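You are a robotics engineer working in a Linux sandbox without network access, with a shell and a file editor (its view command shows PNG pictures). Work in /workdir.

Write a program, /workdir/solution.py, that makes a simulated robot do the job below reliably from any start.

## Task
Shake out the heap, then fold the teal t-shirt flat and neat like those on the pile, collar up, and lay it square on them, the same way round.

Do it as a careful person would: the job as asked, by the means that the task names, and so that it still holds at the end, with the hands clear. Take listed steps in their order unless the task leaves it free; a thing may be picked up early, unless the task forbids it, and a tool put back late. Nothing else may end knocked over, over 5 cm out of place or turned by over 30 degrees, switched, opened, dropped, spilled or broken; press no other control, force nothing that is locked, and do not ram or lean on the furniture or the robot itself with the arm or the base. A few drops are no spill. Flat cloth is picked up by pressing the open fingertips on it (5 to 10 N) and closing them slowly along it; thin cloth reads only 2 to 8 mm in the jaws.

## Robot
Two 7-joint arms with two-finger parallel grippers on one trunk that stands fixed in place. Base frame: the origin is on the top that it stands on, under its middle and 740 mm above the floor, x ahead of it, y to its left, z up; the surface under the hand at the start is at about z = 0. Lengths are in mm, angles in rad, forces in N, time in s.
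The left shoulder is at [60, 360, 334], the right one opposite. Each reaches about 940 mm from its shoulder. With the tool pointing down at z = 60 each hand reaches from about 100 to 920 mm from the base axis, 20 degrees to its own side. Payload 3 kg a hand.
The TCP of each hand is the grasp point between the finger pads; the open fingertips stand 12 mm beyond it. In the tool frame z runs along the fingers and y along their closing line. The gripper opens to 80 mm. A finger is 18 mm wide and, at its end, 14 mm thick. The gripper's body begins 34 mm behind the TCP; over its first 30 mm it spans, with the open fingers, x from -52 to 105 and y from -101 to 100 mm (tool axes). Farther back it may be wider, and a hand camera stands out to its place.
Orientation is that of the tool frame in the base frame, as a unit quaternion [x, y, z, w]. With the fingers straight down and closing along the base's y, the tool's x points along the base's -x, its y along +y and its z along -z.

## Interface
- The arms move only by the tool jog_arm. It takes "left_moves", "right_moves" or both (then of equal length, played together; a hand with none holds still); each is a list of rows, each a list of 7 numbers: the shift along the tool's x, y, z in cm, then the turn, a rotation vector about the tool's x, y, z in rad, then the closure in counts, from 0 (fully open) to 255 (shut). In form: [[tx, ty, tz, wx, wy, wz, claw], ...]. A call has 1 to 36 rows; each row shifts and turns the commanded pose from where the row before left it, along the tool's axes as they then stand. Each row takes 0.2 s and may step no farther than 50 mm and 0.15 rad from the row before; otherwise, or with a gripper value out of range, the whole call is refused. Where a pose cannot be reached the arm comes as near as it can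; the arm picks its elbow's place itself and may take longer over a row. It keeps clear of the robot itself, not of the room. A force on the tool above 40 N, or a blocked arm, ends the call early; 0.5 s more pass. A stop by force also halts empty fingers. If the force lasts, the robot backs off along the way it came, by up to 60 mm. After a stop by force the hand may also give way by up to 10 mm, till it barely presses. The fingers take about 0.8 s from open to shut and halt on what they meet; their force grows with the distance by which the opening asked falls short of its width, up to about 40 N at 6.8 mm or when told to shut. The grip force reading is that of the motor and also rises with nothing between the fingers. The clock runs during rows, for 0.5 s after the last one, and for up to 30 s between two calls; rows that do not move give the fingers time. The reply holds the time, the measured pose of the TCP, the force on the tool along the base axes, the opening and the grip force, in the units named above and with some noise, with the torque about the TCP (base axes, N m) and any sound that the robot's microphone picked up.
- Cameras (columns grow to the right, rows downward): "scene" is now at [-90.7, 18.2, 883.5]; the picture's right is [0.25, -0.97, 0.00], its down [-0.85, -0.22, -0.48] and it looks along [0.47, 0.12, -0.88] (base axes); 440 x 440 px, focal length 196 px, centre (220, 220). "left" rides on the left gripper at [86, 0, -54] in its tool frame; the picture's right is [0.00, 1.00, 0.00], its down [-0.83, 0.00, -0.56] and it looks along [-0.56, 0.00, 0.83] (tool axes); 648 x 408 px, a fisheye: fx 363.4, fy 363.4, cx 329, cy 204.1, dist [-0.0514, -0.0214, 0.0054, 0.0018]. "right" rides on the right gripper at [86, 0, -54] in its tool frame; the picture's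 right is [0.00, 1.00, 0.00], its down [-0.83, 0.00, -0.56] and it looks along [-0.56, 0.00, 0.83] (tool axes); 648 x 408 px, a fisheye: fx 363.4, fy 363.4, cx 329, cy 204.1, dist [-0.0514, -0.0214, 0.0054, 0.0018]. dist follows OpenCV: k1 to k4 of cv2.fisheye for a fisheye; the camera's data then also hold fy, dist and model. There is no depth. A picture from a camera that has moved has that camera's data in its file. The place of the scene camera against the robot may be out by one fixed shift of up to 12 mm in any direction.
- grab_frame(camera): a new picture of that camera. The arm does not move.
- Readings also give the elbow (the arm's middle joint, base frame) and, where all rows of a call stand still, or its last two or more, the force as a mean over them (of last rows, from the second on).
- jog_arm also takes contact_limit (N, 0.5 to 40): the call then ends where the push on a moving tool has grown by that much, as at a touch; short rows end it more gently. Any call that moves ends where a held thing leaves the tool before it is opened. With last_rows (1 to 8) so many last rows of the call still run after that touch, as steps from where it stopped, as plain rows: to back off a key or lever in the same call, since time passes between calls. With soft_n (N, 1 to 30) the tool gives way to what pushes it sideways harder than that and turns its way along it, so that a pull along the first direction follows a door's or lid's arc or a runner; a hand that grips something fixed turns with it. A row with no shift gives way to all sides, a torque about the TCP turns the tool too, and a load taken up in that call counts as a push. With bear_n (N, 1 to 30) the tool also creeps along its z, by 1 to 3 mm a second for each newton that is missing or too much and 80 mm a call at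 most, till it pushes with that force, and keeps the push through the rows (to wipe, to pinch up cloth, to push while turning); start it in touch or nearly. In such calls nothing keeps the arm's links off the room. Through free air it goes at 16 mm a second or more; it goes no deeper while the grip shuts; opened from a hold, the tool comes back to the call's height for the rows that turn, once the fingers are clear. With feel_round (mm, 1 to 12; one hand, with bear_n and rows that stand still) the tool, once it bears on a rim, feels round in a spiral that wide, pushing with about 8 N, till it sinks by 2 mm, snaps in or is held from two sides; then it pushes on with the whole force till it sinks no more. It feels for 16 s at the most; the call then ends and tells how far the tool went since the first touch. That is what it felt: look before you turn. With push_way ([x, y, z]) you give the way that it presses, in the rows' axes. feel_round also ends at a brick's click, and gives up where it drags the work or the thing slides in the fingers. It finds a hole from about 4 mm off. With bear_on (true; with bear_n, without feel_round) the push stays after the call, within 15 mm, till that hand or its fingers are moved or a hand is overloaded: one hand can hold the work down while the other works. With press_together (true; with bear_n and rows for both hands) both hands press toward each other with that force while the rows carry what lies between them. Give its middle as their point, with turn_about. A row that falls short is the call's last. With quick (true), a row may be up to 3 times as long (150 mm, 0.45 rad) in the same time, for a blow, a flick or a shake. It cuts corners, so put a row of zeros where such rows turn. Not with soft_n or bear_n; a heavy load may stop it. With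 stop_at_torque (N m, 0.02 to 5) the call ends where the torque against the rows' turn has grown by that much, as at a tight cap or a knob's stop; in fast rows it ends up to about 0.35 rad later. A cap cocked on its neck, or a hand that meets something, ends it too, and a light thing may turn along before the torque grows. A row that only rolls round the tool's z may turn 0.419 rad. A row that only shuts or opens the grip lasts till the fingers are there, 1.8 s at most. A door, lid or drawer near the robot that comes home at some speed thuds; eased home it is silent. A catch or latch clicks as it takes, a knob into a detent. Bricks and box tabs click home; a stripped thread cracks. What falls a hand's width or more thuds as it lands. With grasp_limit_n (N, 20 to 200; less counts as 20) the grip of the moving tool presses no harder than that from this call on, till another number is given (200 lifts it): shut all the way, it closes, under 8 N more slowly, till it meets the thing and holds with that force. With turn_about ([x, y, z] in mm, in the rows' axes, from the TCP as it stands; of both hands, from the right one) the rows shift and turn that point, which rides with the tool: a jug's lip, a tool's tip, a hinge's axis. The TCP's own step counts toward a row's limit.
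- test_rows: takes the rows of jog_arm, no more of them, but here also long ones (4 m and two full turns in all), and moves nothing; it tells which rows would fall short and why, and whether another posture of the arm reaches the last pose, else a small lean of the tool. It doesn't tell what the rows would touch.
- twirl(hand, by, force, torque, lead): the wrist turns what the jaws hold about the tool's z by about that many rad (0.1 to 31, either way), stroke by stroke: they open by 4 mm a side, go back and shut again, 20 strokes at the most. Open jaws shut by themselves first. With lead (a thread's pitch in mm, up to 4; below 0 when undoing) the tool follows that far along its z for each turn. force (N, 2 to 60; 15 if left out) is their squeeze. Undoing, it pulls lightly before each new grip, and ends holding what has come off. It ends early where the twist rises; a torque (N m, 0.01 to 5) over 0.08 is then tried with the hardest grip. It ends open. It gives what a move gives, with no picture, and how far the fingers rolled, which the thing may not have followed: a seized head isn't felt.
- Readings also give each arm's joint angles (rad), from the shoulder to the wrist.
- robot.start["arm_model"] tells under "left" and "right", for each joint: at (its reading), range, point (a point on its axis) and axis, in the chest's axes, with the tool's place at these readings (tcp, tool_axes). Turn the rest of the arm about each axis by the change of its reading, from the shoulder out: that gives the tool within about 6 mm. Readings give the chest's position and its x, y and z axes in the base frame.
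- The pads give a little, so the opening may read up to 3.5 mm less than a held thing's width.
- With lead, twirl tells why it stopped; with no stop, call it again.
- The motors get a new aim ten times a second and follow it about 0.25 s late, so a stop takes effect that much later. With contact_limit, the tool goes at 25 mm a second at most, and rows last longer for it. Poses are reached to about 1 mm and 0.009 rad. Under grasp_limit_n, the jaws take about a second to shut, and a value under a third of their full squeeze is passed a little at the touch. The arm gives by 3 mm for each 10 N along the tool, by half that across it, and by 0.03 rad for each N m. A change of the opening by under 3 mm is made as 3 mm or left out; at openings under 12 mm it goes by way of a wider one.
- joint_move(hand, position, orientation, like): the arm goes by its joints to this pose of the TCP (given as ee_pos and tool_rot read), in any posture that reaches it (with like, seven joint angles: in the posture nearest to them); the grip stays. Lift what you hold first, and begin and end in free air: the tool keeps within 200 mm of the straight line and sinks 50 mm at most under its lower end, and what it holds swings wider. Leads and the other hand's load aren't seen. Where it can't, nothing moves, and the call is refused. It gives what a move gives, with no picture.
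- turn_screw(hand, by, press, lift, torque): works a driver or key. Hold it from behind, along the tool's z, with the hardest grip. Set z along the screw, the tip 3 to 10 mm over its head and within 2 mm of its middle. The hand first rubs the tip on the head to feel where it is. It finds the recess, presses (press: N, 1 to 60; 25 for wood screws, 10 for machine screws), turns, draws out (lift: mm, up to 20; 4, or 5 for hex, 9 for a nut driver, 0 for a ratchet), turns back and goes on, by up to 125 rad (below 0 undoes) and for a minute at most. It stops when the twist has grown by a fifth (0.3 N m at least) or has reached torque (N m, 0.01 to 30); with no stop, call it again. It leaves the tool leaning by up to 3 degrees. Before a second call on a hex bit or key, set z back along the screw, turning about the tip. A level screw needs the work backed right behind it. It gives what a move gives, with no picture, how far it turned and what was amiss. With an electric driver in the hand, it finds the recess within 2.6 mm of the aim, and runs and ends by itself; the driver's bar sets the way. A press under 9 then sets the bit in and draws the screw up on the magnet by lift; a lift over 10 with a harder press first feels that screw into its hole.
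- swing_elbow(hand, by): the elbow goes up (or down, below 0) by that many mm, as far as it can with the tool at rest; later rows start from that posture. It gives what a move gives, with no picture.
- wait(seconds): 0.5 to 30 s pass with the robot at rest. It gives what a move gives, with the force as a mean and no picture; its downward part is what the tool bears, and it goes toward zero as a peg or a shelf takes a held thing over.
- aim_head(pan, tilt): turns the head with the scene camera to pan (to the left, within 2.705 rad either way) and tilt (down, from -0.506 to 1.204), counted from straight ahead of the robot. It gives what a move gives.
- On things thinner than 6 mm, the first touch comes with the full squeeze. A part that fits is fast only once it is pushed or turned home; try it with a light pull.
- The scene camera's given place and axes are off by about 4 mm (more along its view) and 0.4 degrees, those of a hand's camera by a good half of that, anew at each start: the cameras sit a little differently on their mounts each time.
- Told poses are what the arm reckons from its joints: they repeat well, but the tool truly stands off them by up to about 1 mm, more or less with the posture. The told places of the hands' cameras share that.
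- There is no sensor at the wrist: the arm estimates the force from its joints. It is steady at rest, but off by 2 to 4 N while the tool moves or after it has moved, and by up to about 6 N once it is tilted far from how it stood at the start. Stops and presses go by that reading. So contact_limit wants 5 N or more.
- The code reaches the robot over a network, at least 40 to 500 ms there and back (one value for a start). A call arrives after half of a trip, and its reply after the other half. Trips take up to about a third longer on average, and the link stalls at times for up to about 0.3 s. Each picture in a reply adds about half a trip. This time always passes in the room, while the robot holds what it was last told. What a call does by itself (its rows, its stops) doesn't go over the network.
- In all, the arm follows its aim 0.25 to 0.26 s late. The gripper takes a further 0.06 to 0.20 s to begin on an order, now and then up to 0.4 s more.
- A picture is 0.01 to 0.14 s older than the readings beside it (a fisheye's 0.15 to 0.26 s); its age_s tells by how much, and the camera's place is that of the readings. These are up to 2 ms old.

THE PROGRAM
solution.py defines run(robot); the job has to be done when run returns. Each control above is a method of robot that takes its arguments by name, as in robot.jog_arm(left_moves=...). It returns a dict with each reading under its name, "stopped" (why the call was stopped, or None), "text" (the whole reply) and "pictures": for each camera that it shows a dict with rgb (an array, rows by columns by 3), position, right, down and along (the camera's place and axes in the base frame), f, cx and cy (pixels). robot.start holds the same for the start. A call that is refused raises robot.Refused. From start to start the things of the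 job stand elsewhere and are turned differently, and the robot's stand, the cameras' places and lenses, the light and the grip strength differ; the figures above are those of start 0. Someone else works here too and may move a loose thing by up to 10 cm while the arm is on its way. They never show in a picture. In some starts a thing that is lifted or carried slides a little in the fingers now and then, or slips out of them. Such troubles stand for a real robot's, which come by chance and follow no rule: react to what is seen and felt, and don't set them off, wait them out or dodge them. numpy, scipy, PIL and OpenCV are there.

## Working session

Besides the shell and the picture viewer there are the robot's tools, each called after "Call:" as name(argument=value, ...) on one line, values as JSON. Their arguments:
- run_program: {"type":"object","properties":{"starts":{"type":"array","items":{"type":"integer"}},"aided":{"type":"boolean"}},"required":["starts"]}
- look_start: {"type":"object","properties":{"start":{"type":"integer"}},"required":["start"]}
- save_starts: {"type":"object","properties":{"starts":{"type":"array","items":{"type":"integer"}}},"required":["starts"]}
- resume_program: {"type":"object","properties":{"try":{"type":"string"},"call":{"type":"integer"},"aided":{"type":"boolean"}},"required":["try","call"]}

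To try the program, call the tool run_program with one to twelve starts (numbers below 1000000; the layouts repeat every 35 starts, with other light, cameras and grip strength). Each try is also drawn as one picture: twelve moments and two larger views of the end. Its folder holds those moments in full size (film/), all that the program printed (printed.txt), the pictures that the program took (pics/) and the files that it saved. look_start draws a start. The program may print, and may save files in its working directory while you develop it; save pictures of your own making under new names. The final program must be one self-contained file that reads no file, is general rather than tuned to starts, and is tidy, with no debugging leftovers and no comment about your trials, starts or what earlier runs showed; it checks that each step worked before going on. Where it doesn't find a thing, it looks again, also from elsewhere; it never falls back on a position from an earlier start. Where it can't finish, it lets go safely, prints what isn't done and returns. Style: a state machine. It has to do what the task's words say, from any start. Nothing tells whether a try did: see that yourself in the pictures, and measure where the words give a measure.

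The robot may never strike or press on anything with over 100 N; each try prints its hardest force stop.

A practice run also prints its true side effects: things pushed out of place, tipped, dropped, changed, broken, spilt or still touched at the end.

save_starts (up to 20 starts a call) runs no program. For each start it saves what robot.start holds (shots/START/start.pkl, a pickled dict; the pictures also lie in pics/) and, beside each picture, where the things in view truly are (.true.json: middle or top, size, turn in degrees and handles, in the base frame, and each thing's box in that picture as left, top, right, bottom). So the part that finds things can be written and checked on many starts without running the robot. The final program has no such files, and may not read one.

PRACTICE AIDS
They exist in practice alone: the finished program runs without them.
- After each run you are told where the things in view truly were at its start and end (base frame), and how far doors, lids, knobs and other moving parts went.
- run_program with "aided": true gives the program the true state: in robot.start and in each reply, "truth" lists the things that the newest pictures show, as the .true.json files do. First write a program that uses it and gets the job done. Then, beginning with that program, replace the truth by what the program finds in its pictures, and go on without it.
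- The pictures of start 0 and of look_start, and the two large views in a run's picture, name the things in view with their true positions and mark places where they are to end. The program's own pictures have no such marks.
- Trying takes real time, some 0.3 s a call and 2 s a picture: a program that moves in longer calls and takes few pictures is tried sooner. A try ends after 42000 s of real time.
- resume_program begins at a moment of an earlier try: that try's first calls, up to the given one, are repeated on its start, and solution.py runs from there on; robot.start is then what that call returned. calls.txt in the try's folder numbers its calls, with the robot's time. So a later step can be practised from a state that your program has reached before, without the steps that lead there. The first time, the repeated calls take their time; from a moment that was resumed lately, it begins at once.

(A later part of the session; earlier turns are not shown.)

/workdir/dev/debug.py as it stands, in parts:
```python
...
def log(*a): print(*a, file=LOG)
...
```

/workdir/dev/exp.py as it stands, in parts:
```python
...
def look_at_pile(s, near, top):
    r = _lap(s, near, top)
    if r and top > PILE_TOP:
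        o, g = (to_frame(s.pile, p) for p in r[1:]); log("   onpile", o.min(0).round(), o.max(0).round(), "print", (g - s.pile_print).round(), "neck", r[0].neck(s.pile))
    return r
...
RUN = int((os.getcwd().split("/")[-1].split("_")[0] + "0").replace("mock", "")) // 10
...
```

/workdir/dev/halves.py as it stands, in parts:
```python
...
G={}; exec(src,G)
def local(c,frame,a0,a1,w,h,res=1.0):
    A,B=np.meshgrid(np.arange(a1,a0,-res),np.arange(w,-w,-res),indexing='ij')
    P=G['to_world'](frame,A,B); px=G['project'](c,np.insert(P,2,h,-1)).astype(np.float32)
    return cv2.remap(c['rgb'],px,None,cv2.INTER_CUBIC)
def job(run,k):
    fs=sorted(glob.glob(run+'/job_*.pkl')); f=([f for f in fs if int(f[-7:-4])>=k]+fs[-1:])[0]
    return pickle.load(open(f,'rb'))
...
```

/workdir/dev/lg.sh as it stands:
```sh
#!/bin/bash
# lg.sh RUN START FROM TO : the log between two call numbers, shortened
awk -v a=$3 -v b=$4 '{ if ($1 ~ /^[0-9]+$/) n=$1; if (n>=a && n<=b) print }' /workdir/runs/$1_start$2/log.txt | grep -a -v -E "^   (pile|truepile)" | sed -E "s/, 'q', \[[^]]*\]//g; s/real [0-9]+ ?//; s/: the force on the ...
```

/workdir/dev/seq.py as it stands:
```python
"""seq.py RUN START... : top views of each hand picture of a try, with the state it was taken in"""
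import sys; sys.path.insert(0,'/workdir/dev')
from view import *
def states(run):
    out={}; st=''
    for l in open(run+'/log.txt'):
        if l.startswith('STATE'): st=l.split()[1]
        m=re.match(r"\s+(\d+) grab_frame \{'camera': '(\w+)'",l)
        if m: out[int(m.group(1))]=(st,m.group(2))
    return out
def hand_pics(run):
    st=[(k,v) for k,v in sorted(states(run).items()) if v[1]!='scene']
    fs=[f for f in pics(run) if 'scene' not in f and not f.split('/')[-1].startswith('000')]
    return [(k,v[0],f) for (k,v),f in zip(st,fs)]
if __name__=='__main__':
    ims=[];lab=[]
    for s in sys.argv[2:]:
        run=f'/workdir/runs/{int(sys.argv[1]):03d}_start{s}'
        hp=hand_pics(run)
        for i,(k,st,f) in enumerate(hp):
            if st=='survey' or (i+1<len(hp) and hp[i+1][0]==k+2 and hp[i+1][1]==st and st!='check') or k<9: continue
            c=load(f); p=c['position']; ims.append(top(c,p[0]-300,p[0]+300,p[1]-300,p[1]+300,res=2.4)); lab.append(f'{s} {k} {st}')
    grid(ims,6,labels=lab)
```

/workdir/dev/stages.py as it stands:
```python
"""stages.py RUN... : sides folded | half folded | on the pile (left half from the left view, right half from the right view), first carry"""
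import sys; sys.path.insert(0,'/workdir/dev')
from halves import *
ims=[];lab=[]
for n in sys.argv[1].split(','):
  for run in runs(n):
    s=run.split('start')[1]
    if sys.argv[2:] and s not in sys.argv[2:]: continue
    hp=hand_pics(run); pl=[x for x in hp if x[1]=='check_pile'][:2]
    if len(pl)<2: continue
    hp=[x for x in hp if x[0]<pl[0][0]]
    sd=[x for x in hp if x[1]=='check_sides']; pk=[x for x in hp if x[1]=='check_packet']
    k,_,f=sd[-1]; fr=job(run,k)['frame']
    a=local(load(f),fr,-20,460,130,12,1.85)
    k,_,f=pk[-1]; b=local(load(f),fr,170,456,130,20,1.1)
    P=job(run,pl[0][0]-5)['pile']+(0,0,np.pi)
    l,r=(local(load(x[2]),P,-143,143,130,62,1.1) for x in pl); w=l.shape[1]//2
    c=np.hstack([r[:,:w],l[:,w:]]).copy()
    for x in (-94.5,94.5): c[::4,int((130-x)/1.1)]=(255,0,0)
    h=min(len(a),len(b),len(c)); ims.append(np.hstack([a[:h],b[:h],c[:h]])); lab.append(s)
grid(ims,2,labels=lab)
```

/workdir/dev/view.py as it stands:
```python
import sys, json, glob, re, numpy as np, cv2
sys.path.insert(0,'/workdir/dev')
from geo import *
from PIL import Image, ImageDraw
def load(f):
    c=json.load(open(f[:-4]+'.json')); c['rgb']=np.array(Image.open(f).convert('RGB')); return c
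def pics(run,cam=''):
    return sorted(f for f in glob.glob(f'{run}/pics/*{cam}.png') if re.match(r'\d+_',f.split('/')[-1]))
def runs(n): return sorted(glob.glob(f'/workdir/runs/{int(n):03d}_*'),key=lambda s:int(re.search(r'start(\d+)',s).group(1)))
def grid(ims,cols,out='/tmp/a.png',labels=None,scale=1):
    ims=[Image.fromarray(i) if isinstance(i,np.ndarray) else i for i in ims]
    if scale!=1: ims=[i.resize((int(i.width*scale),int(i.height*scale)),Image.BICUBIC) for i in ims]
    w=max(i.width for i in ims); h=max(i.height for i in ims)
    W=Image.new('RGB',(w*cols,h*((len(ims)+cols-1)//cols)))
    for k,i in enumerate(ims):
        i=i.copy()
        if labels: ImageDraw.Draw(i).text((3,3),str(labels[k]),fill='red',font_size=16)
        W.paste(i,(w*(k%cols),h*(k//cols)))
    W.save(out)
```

Call:
run_program(starts=[162,163,164,165,167,168,169,171,173,174,152,160])

```text
start 162: the program ran to its end; ended at 825 s after 245 calls; force stops 1, the hardest at 49 N; side effects: none; picture: runs/038_start162/film.png
truly, at the start (base frame, mm): teal t-shirt middle [379.0, 192.0, 32.0], its own corners (two of the hem, then the upper outer ends) [[458.0, 186.0, 1.0], [385.0, 188.0, 1.0], [344.0, 297.0, 1.0], [422.0, 108.0, 1.0]], the middle of its top edge [299.0, 226.0, 5.0], 21% lying open; folded teal t-shirt middle [415.0, 493.0, 40.0], turned 95.0 degrees; folded teal t-shirt middle [403.0, 485.0, 19.0], turned 93.0 degrees; shirt board middle [423.0, 488.0, 5.0], turned 94.0 degrees
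truly, at the end (base frame, mm): teal t-shirt middle [407.0, 503.0, 64.0], its own corners (two of the hem, then the upper outer ends) [[356.0, 428.0, 57.0], [327.0, 545.0, 56.0], [331.0, 569.0, 63.0], [371.0, 511.0, 73.0]], the middle of its top edge [291.0, 491.0, 52.0], 28% lying open; folded teal t-shirt middle [402.0, 489.0, 40.0], turned 103.0 degrees; folded teal t-shirt middle [391.0, 477.0, 19.0], turned 100.0 degrees; shirt board middle [409.0, 486.0, 5.0], turned 101.0 degrees
pick_up make_room spread regrip spread turn_over turn_over turn_over turn_over brush_sleeve turn_over turn_over brush_sleeve brush_sleeve fold_side fold_side fold_half carry return_pile return_pile

start 163: the program ran to its end; ended at 717 s after 224 calls; force stops 1, the hardest at 47 N; side effects: none; picture: runs/038_start163/film.png
truly, at the start (base frame, mm): teal t-shirt middle [363.0, 94.0, 32.0], its own corners (two of the hem, then the upper outer ends) [[441.0, 109.0, 1.0], [370.0, 92.0, 1.0], [302.0, 186.0, 1.0], [427.0, 25.0, 1.0]], the middle of its top edge [277.0, 106.0, 5.0], 21% lying open; folded teal t-shirt middle [475.0, 467.0, 40.0], turned 104.0 degrees; folded teal t-shirt middle [465.0, 454.0, 19.0], turned 102.0 degrees; shirt board middle [483.0, 464.0, 5.0], turned 103.0 degrees
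truly, at the end (base frame, mm): teal t-shirt middle [492.0, 463.0, 65.0], its own corners (two of the hem, then the upper outer ends) [[414.0, 409.0, 56.0], [406.0, 479.0, 55.0], [438.0, 486.0, 77.0], [462.0, 487.0, 70.0]], the middle of its top edge [386.0, 426.0, 52.0], 26% lying open; folded teal t-shirt middle [476.0, 459.0, 40.0], turned 107.0 degrees; folded teal t-shirt middle [467.0, 448.0, 19.0], turned 104.0 degrees; shirt board middle [484.0, 456.0, 5.0], turned 106.0 degrees
pick_up make_room spread regrip pick_up make_room spread regrip spread turn_over turn_over turn_over turn_over brush_sleeve fold_side fold_side fold_half carry return_pile return_pile

start 164: the program ran to its end; ended at 372 s after 120 calls; force stops 0; side effects: none; picture: runs/038_start164/film.png
truly, at the start (base frame, mm): teal t-shirt middle [335.0, 14.0, 32.0], its own corners (two of the hem, then the upper outer ends) [[406.0, 50.0, 1.0], [343.0, 14.0, 1.0], [250.0, 85.0, 1.0], [416.0, -34.0, 1.0]], the middle of its top edge [249.0, 1.0, 5.0], 20% lying open; folded teal t-shirt middle [398.0, 372.0, 40.0], turned 81.0 degrees; folded teal t-shirt middle [389.0, 375.0, 19.0], turned 78.0 degrees; shirt board middle [404.0, 366.0, 5.0], turned 79.0 degrees
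truly, at the end (base frame, mm): teal t-shirt middle [419.0, 369.0, 66.0], its own corners (two of the hem, then the upper outer ends) [[331.0, 363.0, 72.0], [347.0, 414.0, 64.0], [385.0, 362.0, 71.0], [400.0, 404.0, 80.0]], the middle of its top edge [304.0, 379.0, 52.0], 27% lying open; folded teal t-shirt middle [400.0, 371.0, 40.0], turned 83.0 degrees; folded teal t-shirt middle [390.0, 375.0, 19.0], turned 80.0 degrees; shirt board middle [406.0, 365.0, 5.0], turned 82.0 degrees
pick_up make_room spread turn_over fold_side fold_side fold_half carry return_pile return_pile

start 165: the program ran to its end; ended at 415 s after 128 calls; force stops 0; side effects: none; picture: runs/038_start165/film.png
truly, at the start (base frame, mm): teal t-shirt middle [524.0, 171.0, 32.0], its own corners (two of the hem, then the upper outer ends) [[603.0, 166.0, 1.0], [530.0, 167.0, 1.0], [487.0, 275.0, 1.0], [569.0, 88.0, 1.0]], the middle of its top edge [443.0, 204.0, 5.0], 21% lying open; folded teal t-shirt middle [505.0, 521.0, 40.0], turned 97.0 degrees; folded teal t-shirt middle [493.0, 511.0, 19.0], turned 94.0 degrees; shirt board middle [512.0, 517.0, 5.0], turned 96.0 degrees
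truly, at the end (base frame, mm): teal t-shirt middle [517.0, 528.0, 65.0], its own corners (two of the hem, then the upper outer ends) [[441.0, 491.0, 52.0], [420.0, 563.0, 57.0], [480.0, 501.0, 70.0], [488.0, 578.0, 70.0]], the middle of its top edge [403.0, 503.0, 52.0], 27% lying open; folded teal t-shirt middle [505.0, 520.0, 40.0], turned 99.0 degrees; folded teal t-shirt middle [493.0, 509.0, 19.0], turned 97.0 degrees; shirt board middle [512.0, 516.0, 5.0], turned 98.0 degrees
pick_up make_room spread turn_over fold_side fold_side fold_half carry return_pile return_pile

start 167: the program ran to its end; ended at 1187 s after 356 calls; force stops 0; side effects: none; picture: runs/038_start167/film.png
truly, at the start (base frame, mm): teal t-shirt middle [276.0, 43.0, 32.0], its own corners (two of the hem, then the upper outer ends) [[340.0, -4.0, 1.0], [279.0, 36.0, 1.0], [301.0, 150.0, 1.0], [269.0, -51.0, 1.0]], the middle of its top edge [226.0, 114.0, 5.0], 20% lying open; folded teal t-shirt middle [539.0, 212.0, 40.0], turned 48.0 degrees; folded teal t-shirt middle [527.0, 216.0, 19.0], turned 46.0 degrees; shirt board middle [541.0, 204.0, 5.0], turned 47.0 degrees
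truly, at the end (base frame, mm): teal t-shirt middle [545.0, 196.0, 66.0], its own corners (two of the hem, then the upper outer ends) [[459.0, 215.0, 56.0], [509.0, 282.0, 61.0], [520.0, 196.0, 83.0], [498.0, 177.0, 70.0]], the middle of its top edge [455.0, 267.0, 52.0], 27% lying open
pick_up make_room spread regrip pick_up make_room spread turn_over turn_over !the left hand has no cloth make_room spread regrip spread !a hand fell short of its way make_room !a hand fell short of its way make_room !a hand fell short of its way pick_up make_room !the right hand has no cloth make_room spread regrip pick_up make_room spread regrip spread turn_over brush_sleeve fold_side fold_side !a hand fell short of its way fold_side fold_half carry return_pile return_pile

start 168: the program ran to its end; ended at 374 s after 132 calls; force stops 0; side effects: none; picture: runs/038_start168/film.png
truly, at the start (base frame, mm): teal t-shirt middle [442.0, 86.0, 32.0], its own corners (two of the hem, then the upper outer ends) [[521.0, 91.0, 1.0], [449.0, 82.0, 1.0], [392.0, 184.0, 1.0], [498.0, 9.0, 1.0]], the middle of its top edge [358.0, 107.0, 5.0], 20% lying open; folded teal t-shirt middle [502.0, 412.0, 40.0], turned 103.0 degrees; folded teal t-shirt middle [492.0, 400.0, 19.0], turned 101.0 degrees; shirt board middle [510.0, 409.0, 5.0], turned 102.0 degrees
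truly, at the end (base frame, mm): teal t-shirt middle [524.0, 419.0, 66.0], its own corners (two of the hem, then the upper outer ends) [[420.0, 374.0, 54.0], [436.0, 459.0, 71.0], [489.0, 388.0, 68.0], [485.0, 460.0, 64.0]], the middle of its top edge [416.0, 384.0, 59.0], 26% lying open; folded teal t-shirt middle [504.0, 414.0, 40.0], turned 105.0 degrees; folded teal t-shirt middle [495.0, 402.0, 19.0], turned 102.0 degrees; shirt board middle [512.0, 411.0, 5.0], turned 103.0 degrees
pick_up make_room spread turn_over fold_side fold_side fold_half carry return_pile return_pile

start 169: the program ran to its end; ended at 435 s after 131 calls; force stops 0; side effects: none; picture: runs/038_start169/film.png
truly, at the start (base frame, mm): teal t-shirt middle [353.0, 198.0, 32.0], its own corners (two of the hem, then the upper outer ends) [[431.0, 213.0, 1.0], [360.0, 196.0, 1.0], [291.0, 290.0, 1.0], [418.0, 129.0, 1.0]], the middle of its top edge [267.0, 210.0, 5.0], 21% lying open; folded teal t-shirt middle [418.0, 494.0, 40.0], turned 85.0 degrees; folded teal t-shirt middle [408.0, 496.0, 19.0], turned 82.0 degrees; shirt board middle [424.0, 489.0, 5.0], turned 84.0 degrees
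truly, at the end (base frame, mm): teal t-shirt middle [440.0, 497.0, 66.0], its own corners (two of the hem, then the upper outer ends) [[341.0, 479.0, 57.0], [352.0, 562.0, 62.0], [396.0, 487.0, 68.0], [416.0, 535.0, 69.0]], the middle of its top edge [332.0, 502.0, 52.0], 27% lying open; folded teal t-shirt middle [420.0, 496.0, 40.0], turned 85.0 degrees; folded teal t-shirt middle [410.0, 497.0, 19.0], turned 83.0 degrees; shirt board middle [426.0, 490.0, 5.0], turned 84.0 degrees
pick_up make_room spread turn_over fold_side fold_side fold_half carry return_pile return_pile

start 171: the program ran to its end; ended at 338 s after 107 calls; force stops 0; side effects: none; picture: runs/038_start171/film.png
truly, at the start (base frame, mm): teal t-shirt middle [392.0, 18.0, 32.0], its own corners (two of the hem, then the upper outer ends) [[471.0, 9.0, 1.0], [398.0, 14.0, 1.0], [361.0, 124.0, 1.0], [433.0, -67.0, 1.0]], the middle of its top edge [314.0, 55.0, 5.0], 21% lying open; folded teal t-shirt middle [444.0, 311.0, 40.0], turned 75.0 degrees; folded teal t-shirt middle [434.0, 310.0, 19.0], turned 72.0 degrees; shirt board middle [449.0, 304.0, 5.0], turned 73.0 degrees
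truly, at the end (base frame, mm): teal t-shirt middle [460.0, 303.0, 66.0], its own corners (two of the hem, then the upper outer ends) [[349.0, 283.0, 56.0], [389.0, 363.0, 60.0], [428.0, 295.0, 62.0], [432.0, 328.0, 67.0]], the middle of its top edge [353.0, 330.0, 53.0], 25% lying open; folded teal t-shirt middle [444.0, 311.0, 40.0], turned 75.0 degrees; folded teal t-shirt middle [434.0, 310.0, 19.0], turned 72.0 degrees
pick_up make_room spread turn_over fold_side fold_side fold_half carry return_pile

start 173: the program ran to its end; ended at 1146 s after 357 calls; force stops 0; side effects: none; picture: runs/038_start173/film.png
truly, at the start (base frame, mm): teal t-shirt middle [370.0, 134.0, 32.0], its own corners (two of the hem, then the upper outer ends) [[448.0, 121.0, 1.0], [376.0, 129.0, 1.0], [343.0, 241.0, 1.0], [407.0, 47.0, 1.0]], the middle of its top edge [293.0, 174.0, 5.0], 20% lying open; folded teal t-shirt middle [430.0, 392.0, 40.0], turned 82.0 degrees; folded teal t-shirt middle [421.0, 396.0, 19.0], turned 79.0 degrees; shirt board middle [436.0, 387.0, 5.0], turned 80.0 degrees
truly, at the end (base frame, mm): teal t-shirt middle [451.0, 380.0, 67.0], its own corners (two of the hem, then the upper outer ends) [[344.0, 365.0, 63.0], [375.0, 403.0, 74.0], [405.0, 389.0, 86.0], [428.0, 431.0, 68.0]], the middle of its top edge [351.0, 380.0, 61.0], 22% lying open; folded teal t-shirt middle [431.0, 392.0, 40.0], turned 82.0 degrees; folded teal t-shirt middle [421.0, 396.0, 19.0], turned 79.0 degrees; shirt board middle [437.0, 387.0, 5.0], turned 80.0 degrees
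pick_up make_room spread turn_over fold_side fold_side fold_half carry take_off make_room spread regrip spread !stopped in row 1 (right hand): the held  make_room spread regrip make_room spread regrip spread turn_over turn_over turn_over turn_over brush_sleeve fold_side fold_side fold_half carry return_pile

start 174: the program ran to its end; ended at 402 s after 125 calls; force stops 0; side effects: none; picture: runs/038_start174/film.png
truly, at the start (base frame, mm): teal t-shirt middle [414.0, -54.0, 32.0], its own corners (two of the hem, then the upper outer ends) [[489.0, -79.0, 1.0], [419.0, -59.0, 1.0], [405.0, 56.0, 1.0], [436.0, -145.0, 1.0]], the middle of its top edge [344.0, -1.0, 5.0], 20% lying open; folded teal t-shirt middle [443.0, 372.0, 40.0], turned 114.0 degrees; folded teal t-shirt middle [436.0, 365.0, 19.0], turned 111.0 degrees; shirt board middle [451.0, 370.0, 5.0], turned 113.0 degrees
truly, at the end (base frame, mm): teal t-shirt middle [459.0, 374.0, 66.0], its own corners (two of the hem, then the upper outer ends) [[387.0, 299.0, 59.0], [383.0, 372.0, 62.0], [441.0, 353.0, 67.0], [415.0, 395.0, 73.0]], the middle of its top edge [350.0, 332.0, 52.0], 27% lying open; folded teal t-shirt middle [446.0, 370.0, 40.0], turned 115.0 degrees; folded teal t-shirt middle [439.0, 364.0, 19.0], turned 113.0 degrees; shirt board middle [454.0, 368.0, 5.0], turned 114.0 degrees
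pick_up make_room spread turn_over fold_side fold_side fold_half carry return_pile return_pile

start 152: the program ran to its end; ended at 406 s after 132 calls; force stops 0; side effects: none; picture: runs/038_start152/film.png
truly, at the start (base frame, mm): teal t-shirt middle [419.0, 102.0, 32.0], its own corners (two of the hem, then the upper outer ends) [[498.0, 103.0, 1.0], [425.0, 98.0, 1.0], [373.0, 202.0, 1.0], [471.0, 23.0, 1.0]], the middle of its top edge [336.0, 128.0, 5.0], 21% lying open; folded teal t-shirt middle [418.0, 462.0, 40.0], turned 113.0 degrees; folded teal t-shirt middle [410.0, 455.0, 19.0], turned 111.0 degrees; shirt board middle [426.0, 461.0, 5.0], turned 112.0 degrees
truly, at the end (base frame, mm): teal t-shirt middle [431.0, 460.0, 66.0], its own corners (two of the hem, then the upper outer ends) [[362.0, 367.0, 52.0], [351.0, 475.0, 57.0], [412.0, 434.0, 65.0], [374.0, 483.0, 69.0]], the middle of its top edge [321.0, 413.0, 52.0], 28% lying open; folded teal t-shirt middle [417.0, 454.0, 40.0], turned 116.0 degrees; folded teal t-shirt middle [410.0, 449.0, 19.0], turned 113.0 degrees; shirt board middle [425.0, 453.0, 5.0], turned 115.0 degrees
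pick_up make_room spread turn_over fold_side fold_side fold_half carry return_pile return_pile

start 160: the program ran to its end; ended at 335 s after 110 calls; force stops 0; side effects: none; picture: runs/038_start160/film.png
truly, at the start (base frame, mm): teal t-shirt middle [499.0, -177.0, 32.0], its own corners (two of the hem, then the upper outer ends) [[571.0, -144.0, 1.0], [506.0, -178.0, 1.0], [417.0, -103.0, 1.0], [578.0, -228.0, 1.0]], the middle of its top edge [412.0, -186.0, 5.0], 21% lying open; folded teal t-shirt middle [545.0, 165.0, 40.0], turned 94.0 degrees; folded teal t-shirt middle [533.0, 158.0, 19.0], turned 91.0 degrees; shirt board middle [552.0, 161.0, 5.0], turned 93.0 degrees
truly, at the end (base frame, mm): teal t-shirt middle [562.0, 168.0, 65.0], its own corners (two of the hem, then the upper outer ends) [[471.0, 111.0, 52.0], [485.0, 198.0, 62.0], [517.0, 147.0, 69.0], [507.0, 195.0, 63.0]], the middle of its top edge [448.0, 175.0, 52.0], 27% lying open
pick_up make_room spread turn_over fold_side fold_side fold_half carry return_pile
```

```bash
cd /workdir; for d in runs/038_*; do echo ${d#runs/038_start} $(grep -a -E "onpile|fault" $d/log.txt | tr -s ' ' | awk '/fault/{print a, b, $0} {a=b; b=$0}' | sed 's/onpile//g; s/\.//g; s/\[ /[/g'); done; python3 dev/stages.py 38
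```

```text
152 [-114 -93] [117 93] print [-5 -7] neck [-102 2] [-116 -97] [114 94] print [-6 -2] neck [-102 -1] fault None
160 [-112 -99] [126 100] print [4 1] neck [-96 9] [-111 -97] [123 103] print [4 11] neck [-95 18] fault None
162 [-125 -89] [113 105] print [-19 -1] neck [-116 10] [-124 -94] [114 108] print [-19 5] neck [-114 14] fault None
163 [-111 -98] [118 91] print [-2 -7] neck [-102 -13] [-111 -97] [118 90] print [-2 0] neck [-101 -2] fault None
164 [-110 -92] [117 94] print [1 1] neck [-98 -8] [-111 -96] [116 89] print [0 5] neck [-99 -7] fault None
165 [-114 -93] [119 105] print [-1 -14] neck [-102 -14] [-114 -95] [119 111] print [-1 -3] neck [-97 -5] fault None
167 [-116 -101] [117 95] print [-0 -2] neck [-96 -10] [-115 -98] [116 94] print [1 6] neck [-97 -3] fault None
168 [-110 -92] [120 96] print [-2 -18] neck [-87 -18] [-109 -94] [122 100] print [11 -20] neck [-86 -11] fault None
169 [-111 -97] [122 98] print [10 -10] neck [-85 -11] [-111 -96] [122 107] print [8 -4] neck [-85 -3] fault None
171 [-110 -93] [115 94] print [5 2] neck [-91 -18] [-111 -102] [114 90] print [4 7] neck [-92 -11] fault None
173 [-111 -113] [113 92] print [-3 -19] neck [-100 -24] [-110 -112] [114 90] print [-2 -12] neck [-98 -15] fault the shirt sticks out over the pile's edge [-110 -101] [123 92] print [13 -9] neck [-81 -33] [-110 -98] [123 81] print [9 -7] neck [-79 -22] fault None
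174 [-114 -94] [115 91] print [-5 -1] neck [-101 1] [-115 -95] [114 94] print [-6 6] neck [-103 5] fault None
```

View /tmp/a.png

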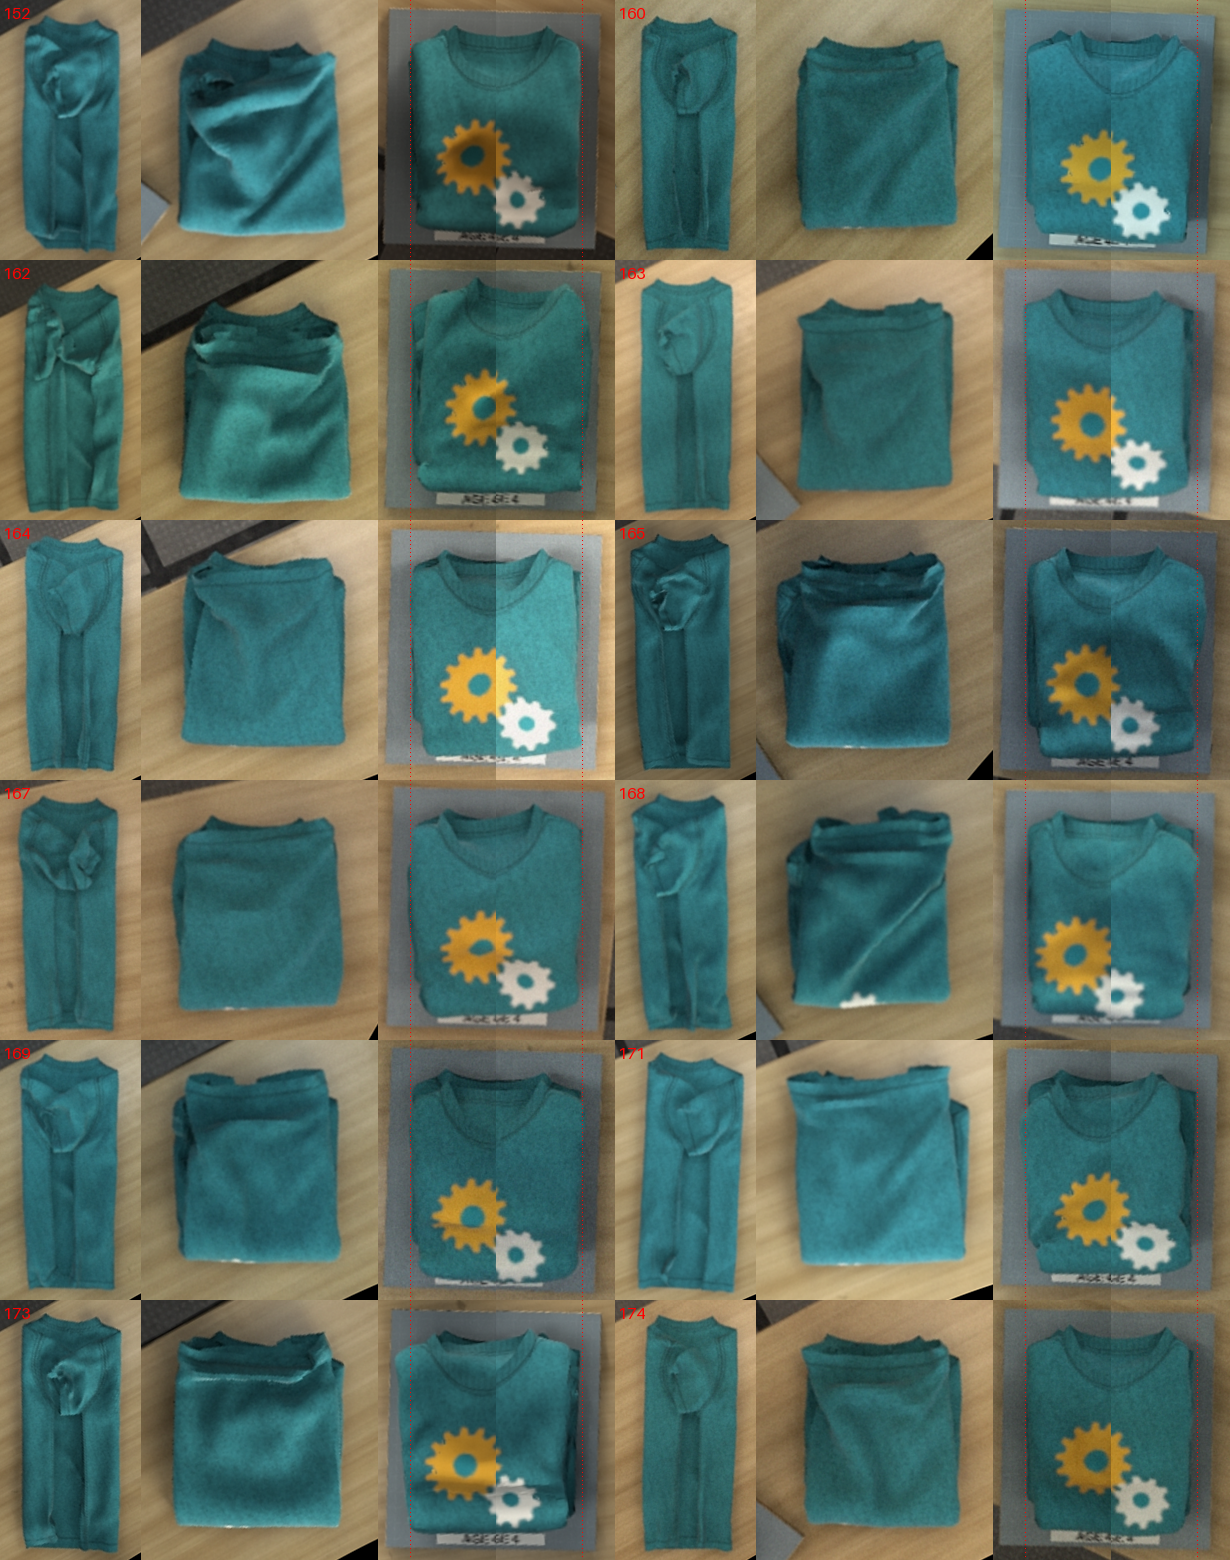

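```bash
cd /workdir && cat > /tmp/t.py <<'EOF'
import sys; sys.path.insert(0,'/workdir/dev')
from halves import *
run='/workdir/runs/038_start173'; hp=hand_pics(run); ims=[];lab=[]
for k,st,f in hp[-14:]:
    J=job(run,k if st!='check_pile' else k-8)
    if st=='check_pile': ims.append(local(load(f),J['pile']+(0,0,np.pi),-150,150,150,62,1.0))
    elif st=='check_packet': ims.append(local(load(f),J['frame'],-150,150,150,20,1.0))
    else: ims.append(local(load(f),J['frame'],-50,490,270,5,1.8))
    lab.append(f'{k} {st}')
grid(ims,5,labels=lab)
EOF
python3 /tmp/t.py; dev/lg.sh 038 173 288 357 170 | grep -a -E "STATE|sides|packet|sleeve|jog 8"
```

```text
STATE assess call 292 t 967.6 
 sleeve [320. 204.]
 sleeve [ 314. -240.]
 sleeve [320. 204.]
 sleeve [ 314. -240.]
STATE fold_side call 296 t 974.0 
 sleeve [320. 204.]
 302 jog 8 t 1000.2 ('l', [584, 86, 17], 4.4, [-1, -1, 7]) ('r', [284, 158, 15], 4.0, [-1, -1, 5]) 
 303 jog 8 t 1002.5 ('l', [514, -82, 30], 4.1, [-1, 0, 1]) ('r', [247, 68, 24], 3.8, [0, 1, 2]) 
STATE check_sides call 305 t 1005.0 
 sides [1] [[74, 74, 76, 76, 77], [157, 159, 160, 235, 193]] collar [[438, 51], [432, -51]]
STATE fold_side call 309 t 1012.2 
 sleeve [ 321. -240.]
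 315 jog 8 t 1034.3 ('l', [173, -84, 17], 4.4, [0, -1, 7]) ('r', [418, -284, 16], 3.8, [0, -1, 5]) 
STATE check_sides call 318 t 1040.0 
 sides [1, -1] [[77, 77, 78, 79, 77], [77, 79, 79, 76, 78]] collar [[440, 50], [433, -50]]
STATE fold_half call 320 t 1044.5 
 329 jog 8 t 1071.1 ('l', [238, 94, 16], 6.1, [0, 0, 7]) ('r', [188, -18, 17], 3.4, [0, 0, 4]) 
STATE check_packet call 332 t 1080.0 
 packet [221. 161.]
STATE bring_pile call 336 t 1089.4 
STATE carry call 336 t 1089.4 
 345 jog 8 t 1117.9 ('l', [437, 9, 20], 7.0, [1, 0, 4]) ('r', [389, -104, 22], 8.6, [-1, 1, 5]) 
STATE check_pile call 349 t 1132.7 
STATE return_pile call 356 t 1143.9 
```

View /tmp/a.png

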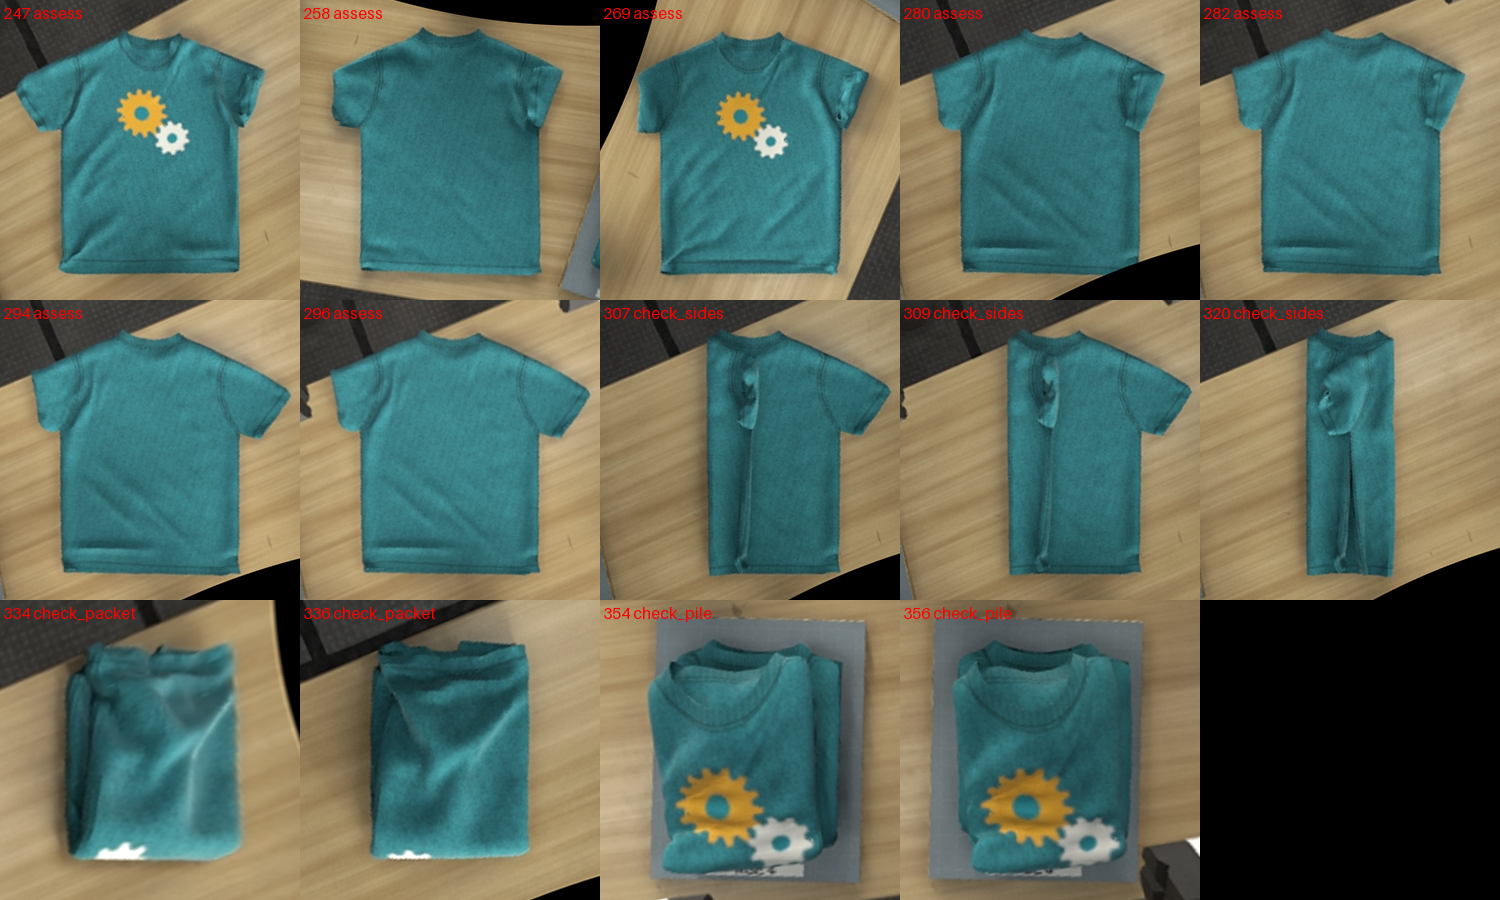

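```bash
cd /workdir && cat > dev/skew.py <<'EOF'
"""skew.py RUN... : where the collar lay in the packet's frame, against where the neck ended on the pile"""
import sys; sys.path.insert(0,'/workdir/dev')
from halves import *
np.set_printoptions(precision=2,suppress=True,linewidth=200)
tw,tf=G['to_world'],G['to_frame']; R=[]
for n in sys.argv[1:]:
  for run in runs(n):
    T=open(run+'/log.txt',errors='ignore').read().split('STATE ')[1:]
    for i,t in enumerate(T):
        N=re.findall(r'onpile \[([^\]]*)\] \[([^\]]*)\] print \[([^\]]*)\] neck \[([^\]]*)\]',t)
        if not t.startswith('check_pile') or len(N)<2: continue
        N=np.array([' '.join(x).split() for x in N[:2]],float)
        call=lambda name:int([u for u in T[:i] if u.startswith(name)][-1].split()[2])
        S=job(run,call('fold_half'))['frame']; C=job(run,call('carry')); P,w=C['packet']; pile=C['pile']
        carry=[u for u in T[:i] if u.startswith('carry')][-1]
        g=re.findall(r"jog 8 .*?\('l', \[[^\]]*\], ([\d.]+).*?\('r', \[[^\]]*\], ([\d.]+)",carry); g=np.array(g[0] if g else (0,0),float)
        h=re.findall(r"array\(\[([^\]]*)\]",carry); lean=[float(x.split(',')[4]) for x in h[-2:]]
        r=[tf(P,tw(S,420,0))[1],tf(P,tw(S,205,0))[1],N[:,7].mean(),N[:,5].mean(),N[:,6].mean(),N[1,1],N[0,3],w,G['wrap'](pile[2]-P[2]),*g,*lean,*pile[:2]]
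        R.append(r); print(run.split('/')[-1][1:].replace('_start',' ').ljust(8),'collar %4.0f fold %4.0f | neck %4.0f print %4.0f along %4.0f ext %4.0f %4.0f | w %3.0f turn %5.2f grips %4.1f %4.1f leans %5.2f %5.2f pile %3.0f %3.0f'%tuple(r))
R=np.array(R); print('mean',R.mean(0)); print('std',R.std(0)); print('corr with neck',np.corrcoef(R.T)[2]); print('fit',np.polyfit(R[:,0],R[:,2],1),(R[:,2]-R[:,0]).std())
EOF
python3 dev/skew.py 36 37 38
```

```text
36 71    collar  -12 fold   -3 | neck   -6 print   -8 along -101 ext  -97   99 | w 188 turn  0.26 grips  8.8  8.0 leans  0.20 -0.17 pile 631 150
36 72    collar    1 fold    5 | neck   -8 print    2 along  -91 ext  -94  100 | w 189 turn  0.17 grips  8.3  7.0 leans  0.40 -0.17 pile 597 177
36 72    collar    1 fold    5 | neck   -4 print    2 along -104 ext  -93   98 | w 189 turn  0.17 grips  8.3  7.0 leans  0.40 -0.17 pile 597 177
36 73    collar    5 fold    1 | neck  -11 print    4 along  -88 ext -100   92 | w 177 turn  0.44 grips  9.0  8.7 leans  0.00  0.00 pile 456 375
36 75    collar    0 fold    2 | neck  -10 print  -12 along  -73 ext  -99  102 | w 180 turn  0.79 grips  7.3  6.3 leans  0.00  0.00 pile 493 173
36 76    collar    5 fold    5 | neck    3 print    6 along  -90 ext  -95  100 | w 180 turn  0.36 grips  6.8  7.6 leans -0.17  0.00 pile 449 307
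36 77    collar  -11 fold   -5 | neck   -6 print   -7 along  -98 ext  -97   96 | w 188 turn  0.19 grips  7.1  6.8 leans  0.40 -0.17 pile 498 400
36 78    collar   -7 fold    0 | neck  -10 print   -5 along  -88 ext -103   95 | w 188 turn  0.33 grips  7.1  7.1 leans  0.40  0.00 pile 385 317
36 79    collar   15 fold    2 | neck   -3 print   -2 along  -98 ext -110   92 | w 191 turn  0.25 grips  7.8  6.4 leans -0.17  0.00 pile 448 285
36 80    collar   -0 fold    7 | neck    4 print    4 along  -93 ext  -94   94 | w 180 turn  0.30 grips  7.6  7.2 leans -0.35  0.00 pile 446 275
36 100   collar    6 fold    2 | neck   10 print   12 along -101 ext -100   94 | w 179 turn  0.17 grips  7.8  8.7 leans -0.17  0.00 pile 406 267
37 84    collar   -0 fold   -4 | neck  -12 print   -9 along  -93 ext  -95   92 | w 176 turn  0.55 grips  7.0  7.7 leans  0.40 -0.17 pile 531 302
37 85    collar    8 fold    8 | neck   -4 print    6 along  -88 ext  -96  107 | w 187 turn  0.75 grips  7.0  7.0 leans  0.00  0.00 pile 490 163
37 86    collar    2 fold    2 | neck    4 print    2 along -102 ext  -96  106 | w 183 turn  0.53 grips  7.5  6.8 leans  0.40 -0.17 pile 502 347
37 91    collar   -3 fold   -2 | neck   13 print   14 along -112 ext  -93   98 | w 171 turn  0.42 grips  6.5  5.0 leans -0.35  0.20 pile 649 313
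37 106   collar   -2 fold   -3 | neck   -8 print   -9 along  -96 ext  -92   98 | w 183 turn  0.37 grips  7.4  7.6 leans  0.40 -0.17 pile 628 156
37 118   collar    6 fold   -1 | neck    3 print    0 along  -89 ext -102  107 | w 181 turn  0.85 grips  7.2  7.8 leans  0.00  0.00 pile 489 214
37 137   collar   -2 fold    3 | neck   -2 print    4 along  -96 ext -107   92 | w 177 turn  0.86 grips  7.0  6.1 leans  0.00  0.00 pile 430  83
38 152   collar   -4 fold    3 | neck    0 print   -4 along -102 ext  -97   93 | w 184 turn  0.90 grips  7.9  8.4 leans  0.00  0.00 pile 551 165
38 160   collar    5 fold    5 | neck   14 print    6 along  -96 ext  -97  100 | w 176 turn  0.85 grips  7.4  8.2 leans  0.00  0.00 pile 545 165
38 162   collar   11 fold    7 | neck   12 print    2 along -115 ext  -94  105 | w 189 turn  0.62 grips  6.7  7.2 leans  0.40 -0.17 pile 428 370
38 163   collar    1 fold    1 | neck   -8 print   -4 along -102 ext  -97   91 | w 170 turn  0.74 grips  7.9  7.2 leans  0.00  0.00 pile 548 198
38 164   collar    5 fold    5 | neck   -8 print    3 along  -98 ext  -96   94 | w 178 turn  0.31 grips  7.8  7.1 leans  0.40  0.00 pile 395 329
38 165   collar  -16 fold   -5 | neck  -10 print   -8 along -100 ext  -95  105 | w 184 turn  0.56 grips  7.4  6.3 leans  0.20 -0.35 pile 542 272
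38 167   collar   -6 fold    4 | neck   -6 print    2 along  -96 ext  -98   95 | w 184 turn  0.28 grips  6.5  8.2 leans  0.40 -0.17 pile 629 309
38 168   collar   -7 fold   -3 | neck  -14 print  -19 along  -86 ext  -94   96 | w 173 turn  0.64 grips  7.0  7.0 leans  0.00 -0.17 pile 553 217
38 169   collar   -5 fold    1 | neck   -7 print   -7 along  -85 ext  -96   98 | w 180 turn  0.41 grips  6.6  8.0 leans  0.00  0.00 pile 416 398
38 171   collar    1 fold   10 | neck  -14 print    4 along  -92 ext -102   94 | w 185 turn  0.09 grips  7.2  6.7 leans -0.17  0.00 pile 443 307
38 173   collar   -1 fold   -3 | neck  -20 print  -16 along  -99 ext -112   92 | w 188 turn  0.36 grips  6.5  7.3 leans  0.40  0.00 pile 430 388
38 173   collar   -0 fold    2 | neck  -28 print   -8 along  -80 ext  -98   92 | w 159 turn  0.24 grips  7.0  8.6 leans -0.17  0.00 pile 431 388
38 174   collar   10 fold    8 | neck    3 print    2 along -102 ext  -95   91 | w 171 turn  0.96 grips  8.0  8.0 leans  0.00  0.00 pile 527 185
mean [  0.17   1.92  -4.27  -1.4  -95.27 -97.87  97.03 180.88   0.47   7.4    7.32   0.1   -0.06 502.01 263.59]
std [ 6.71  4.03  9.27  7.53  8.42  4.73  4.93  7.05  0.25  0.64  0.83  0.25  0.1  75.6  88.13]
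corr with neck [ 0.34  0.29  1.    0.68 -0.57  0.25  0.33  0.11  0.28  0.01 -0.09 -0.22  0.21  0.12 -0.21]
fit [ 0.48 -4.35] 9.386640115566099
```

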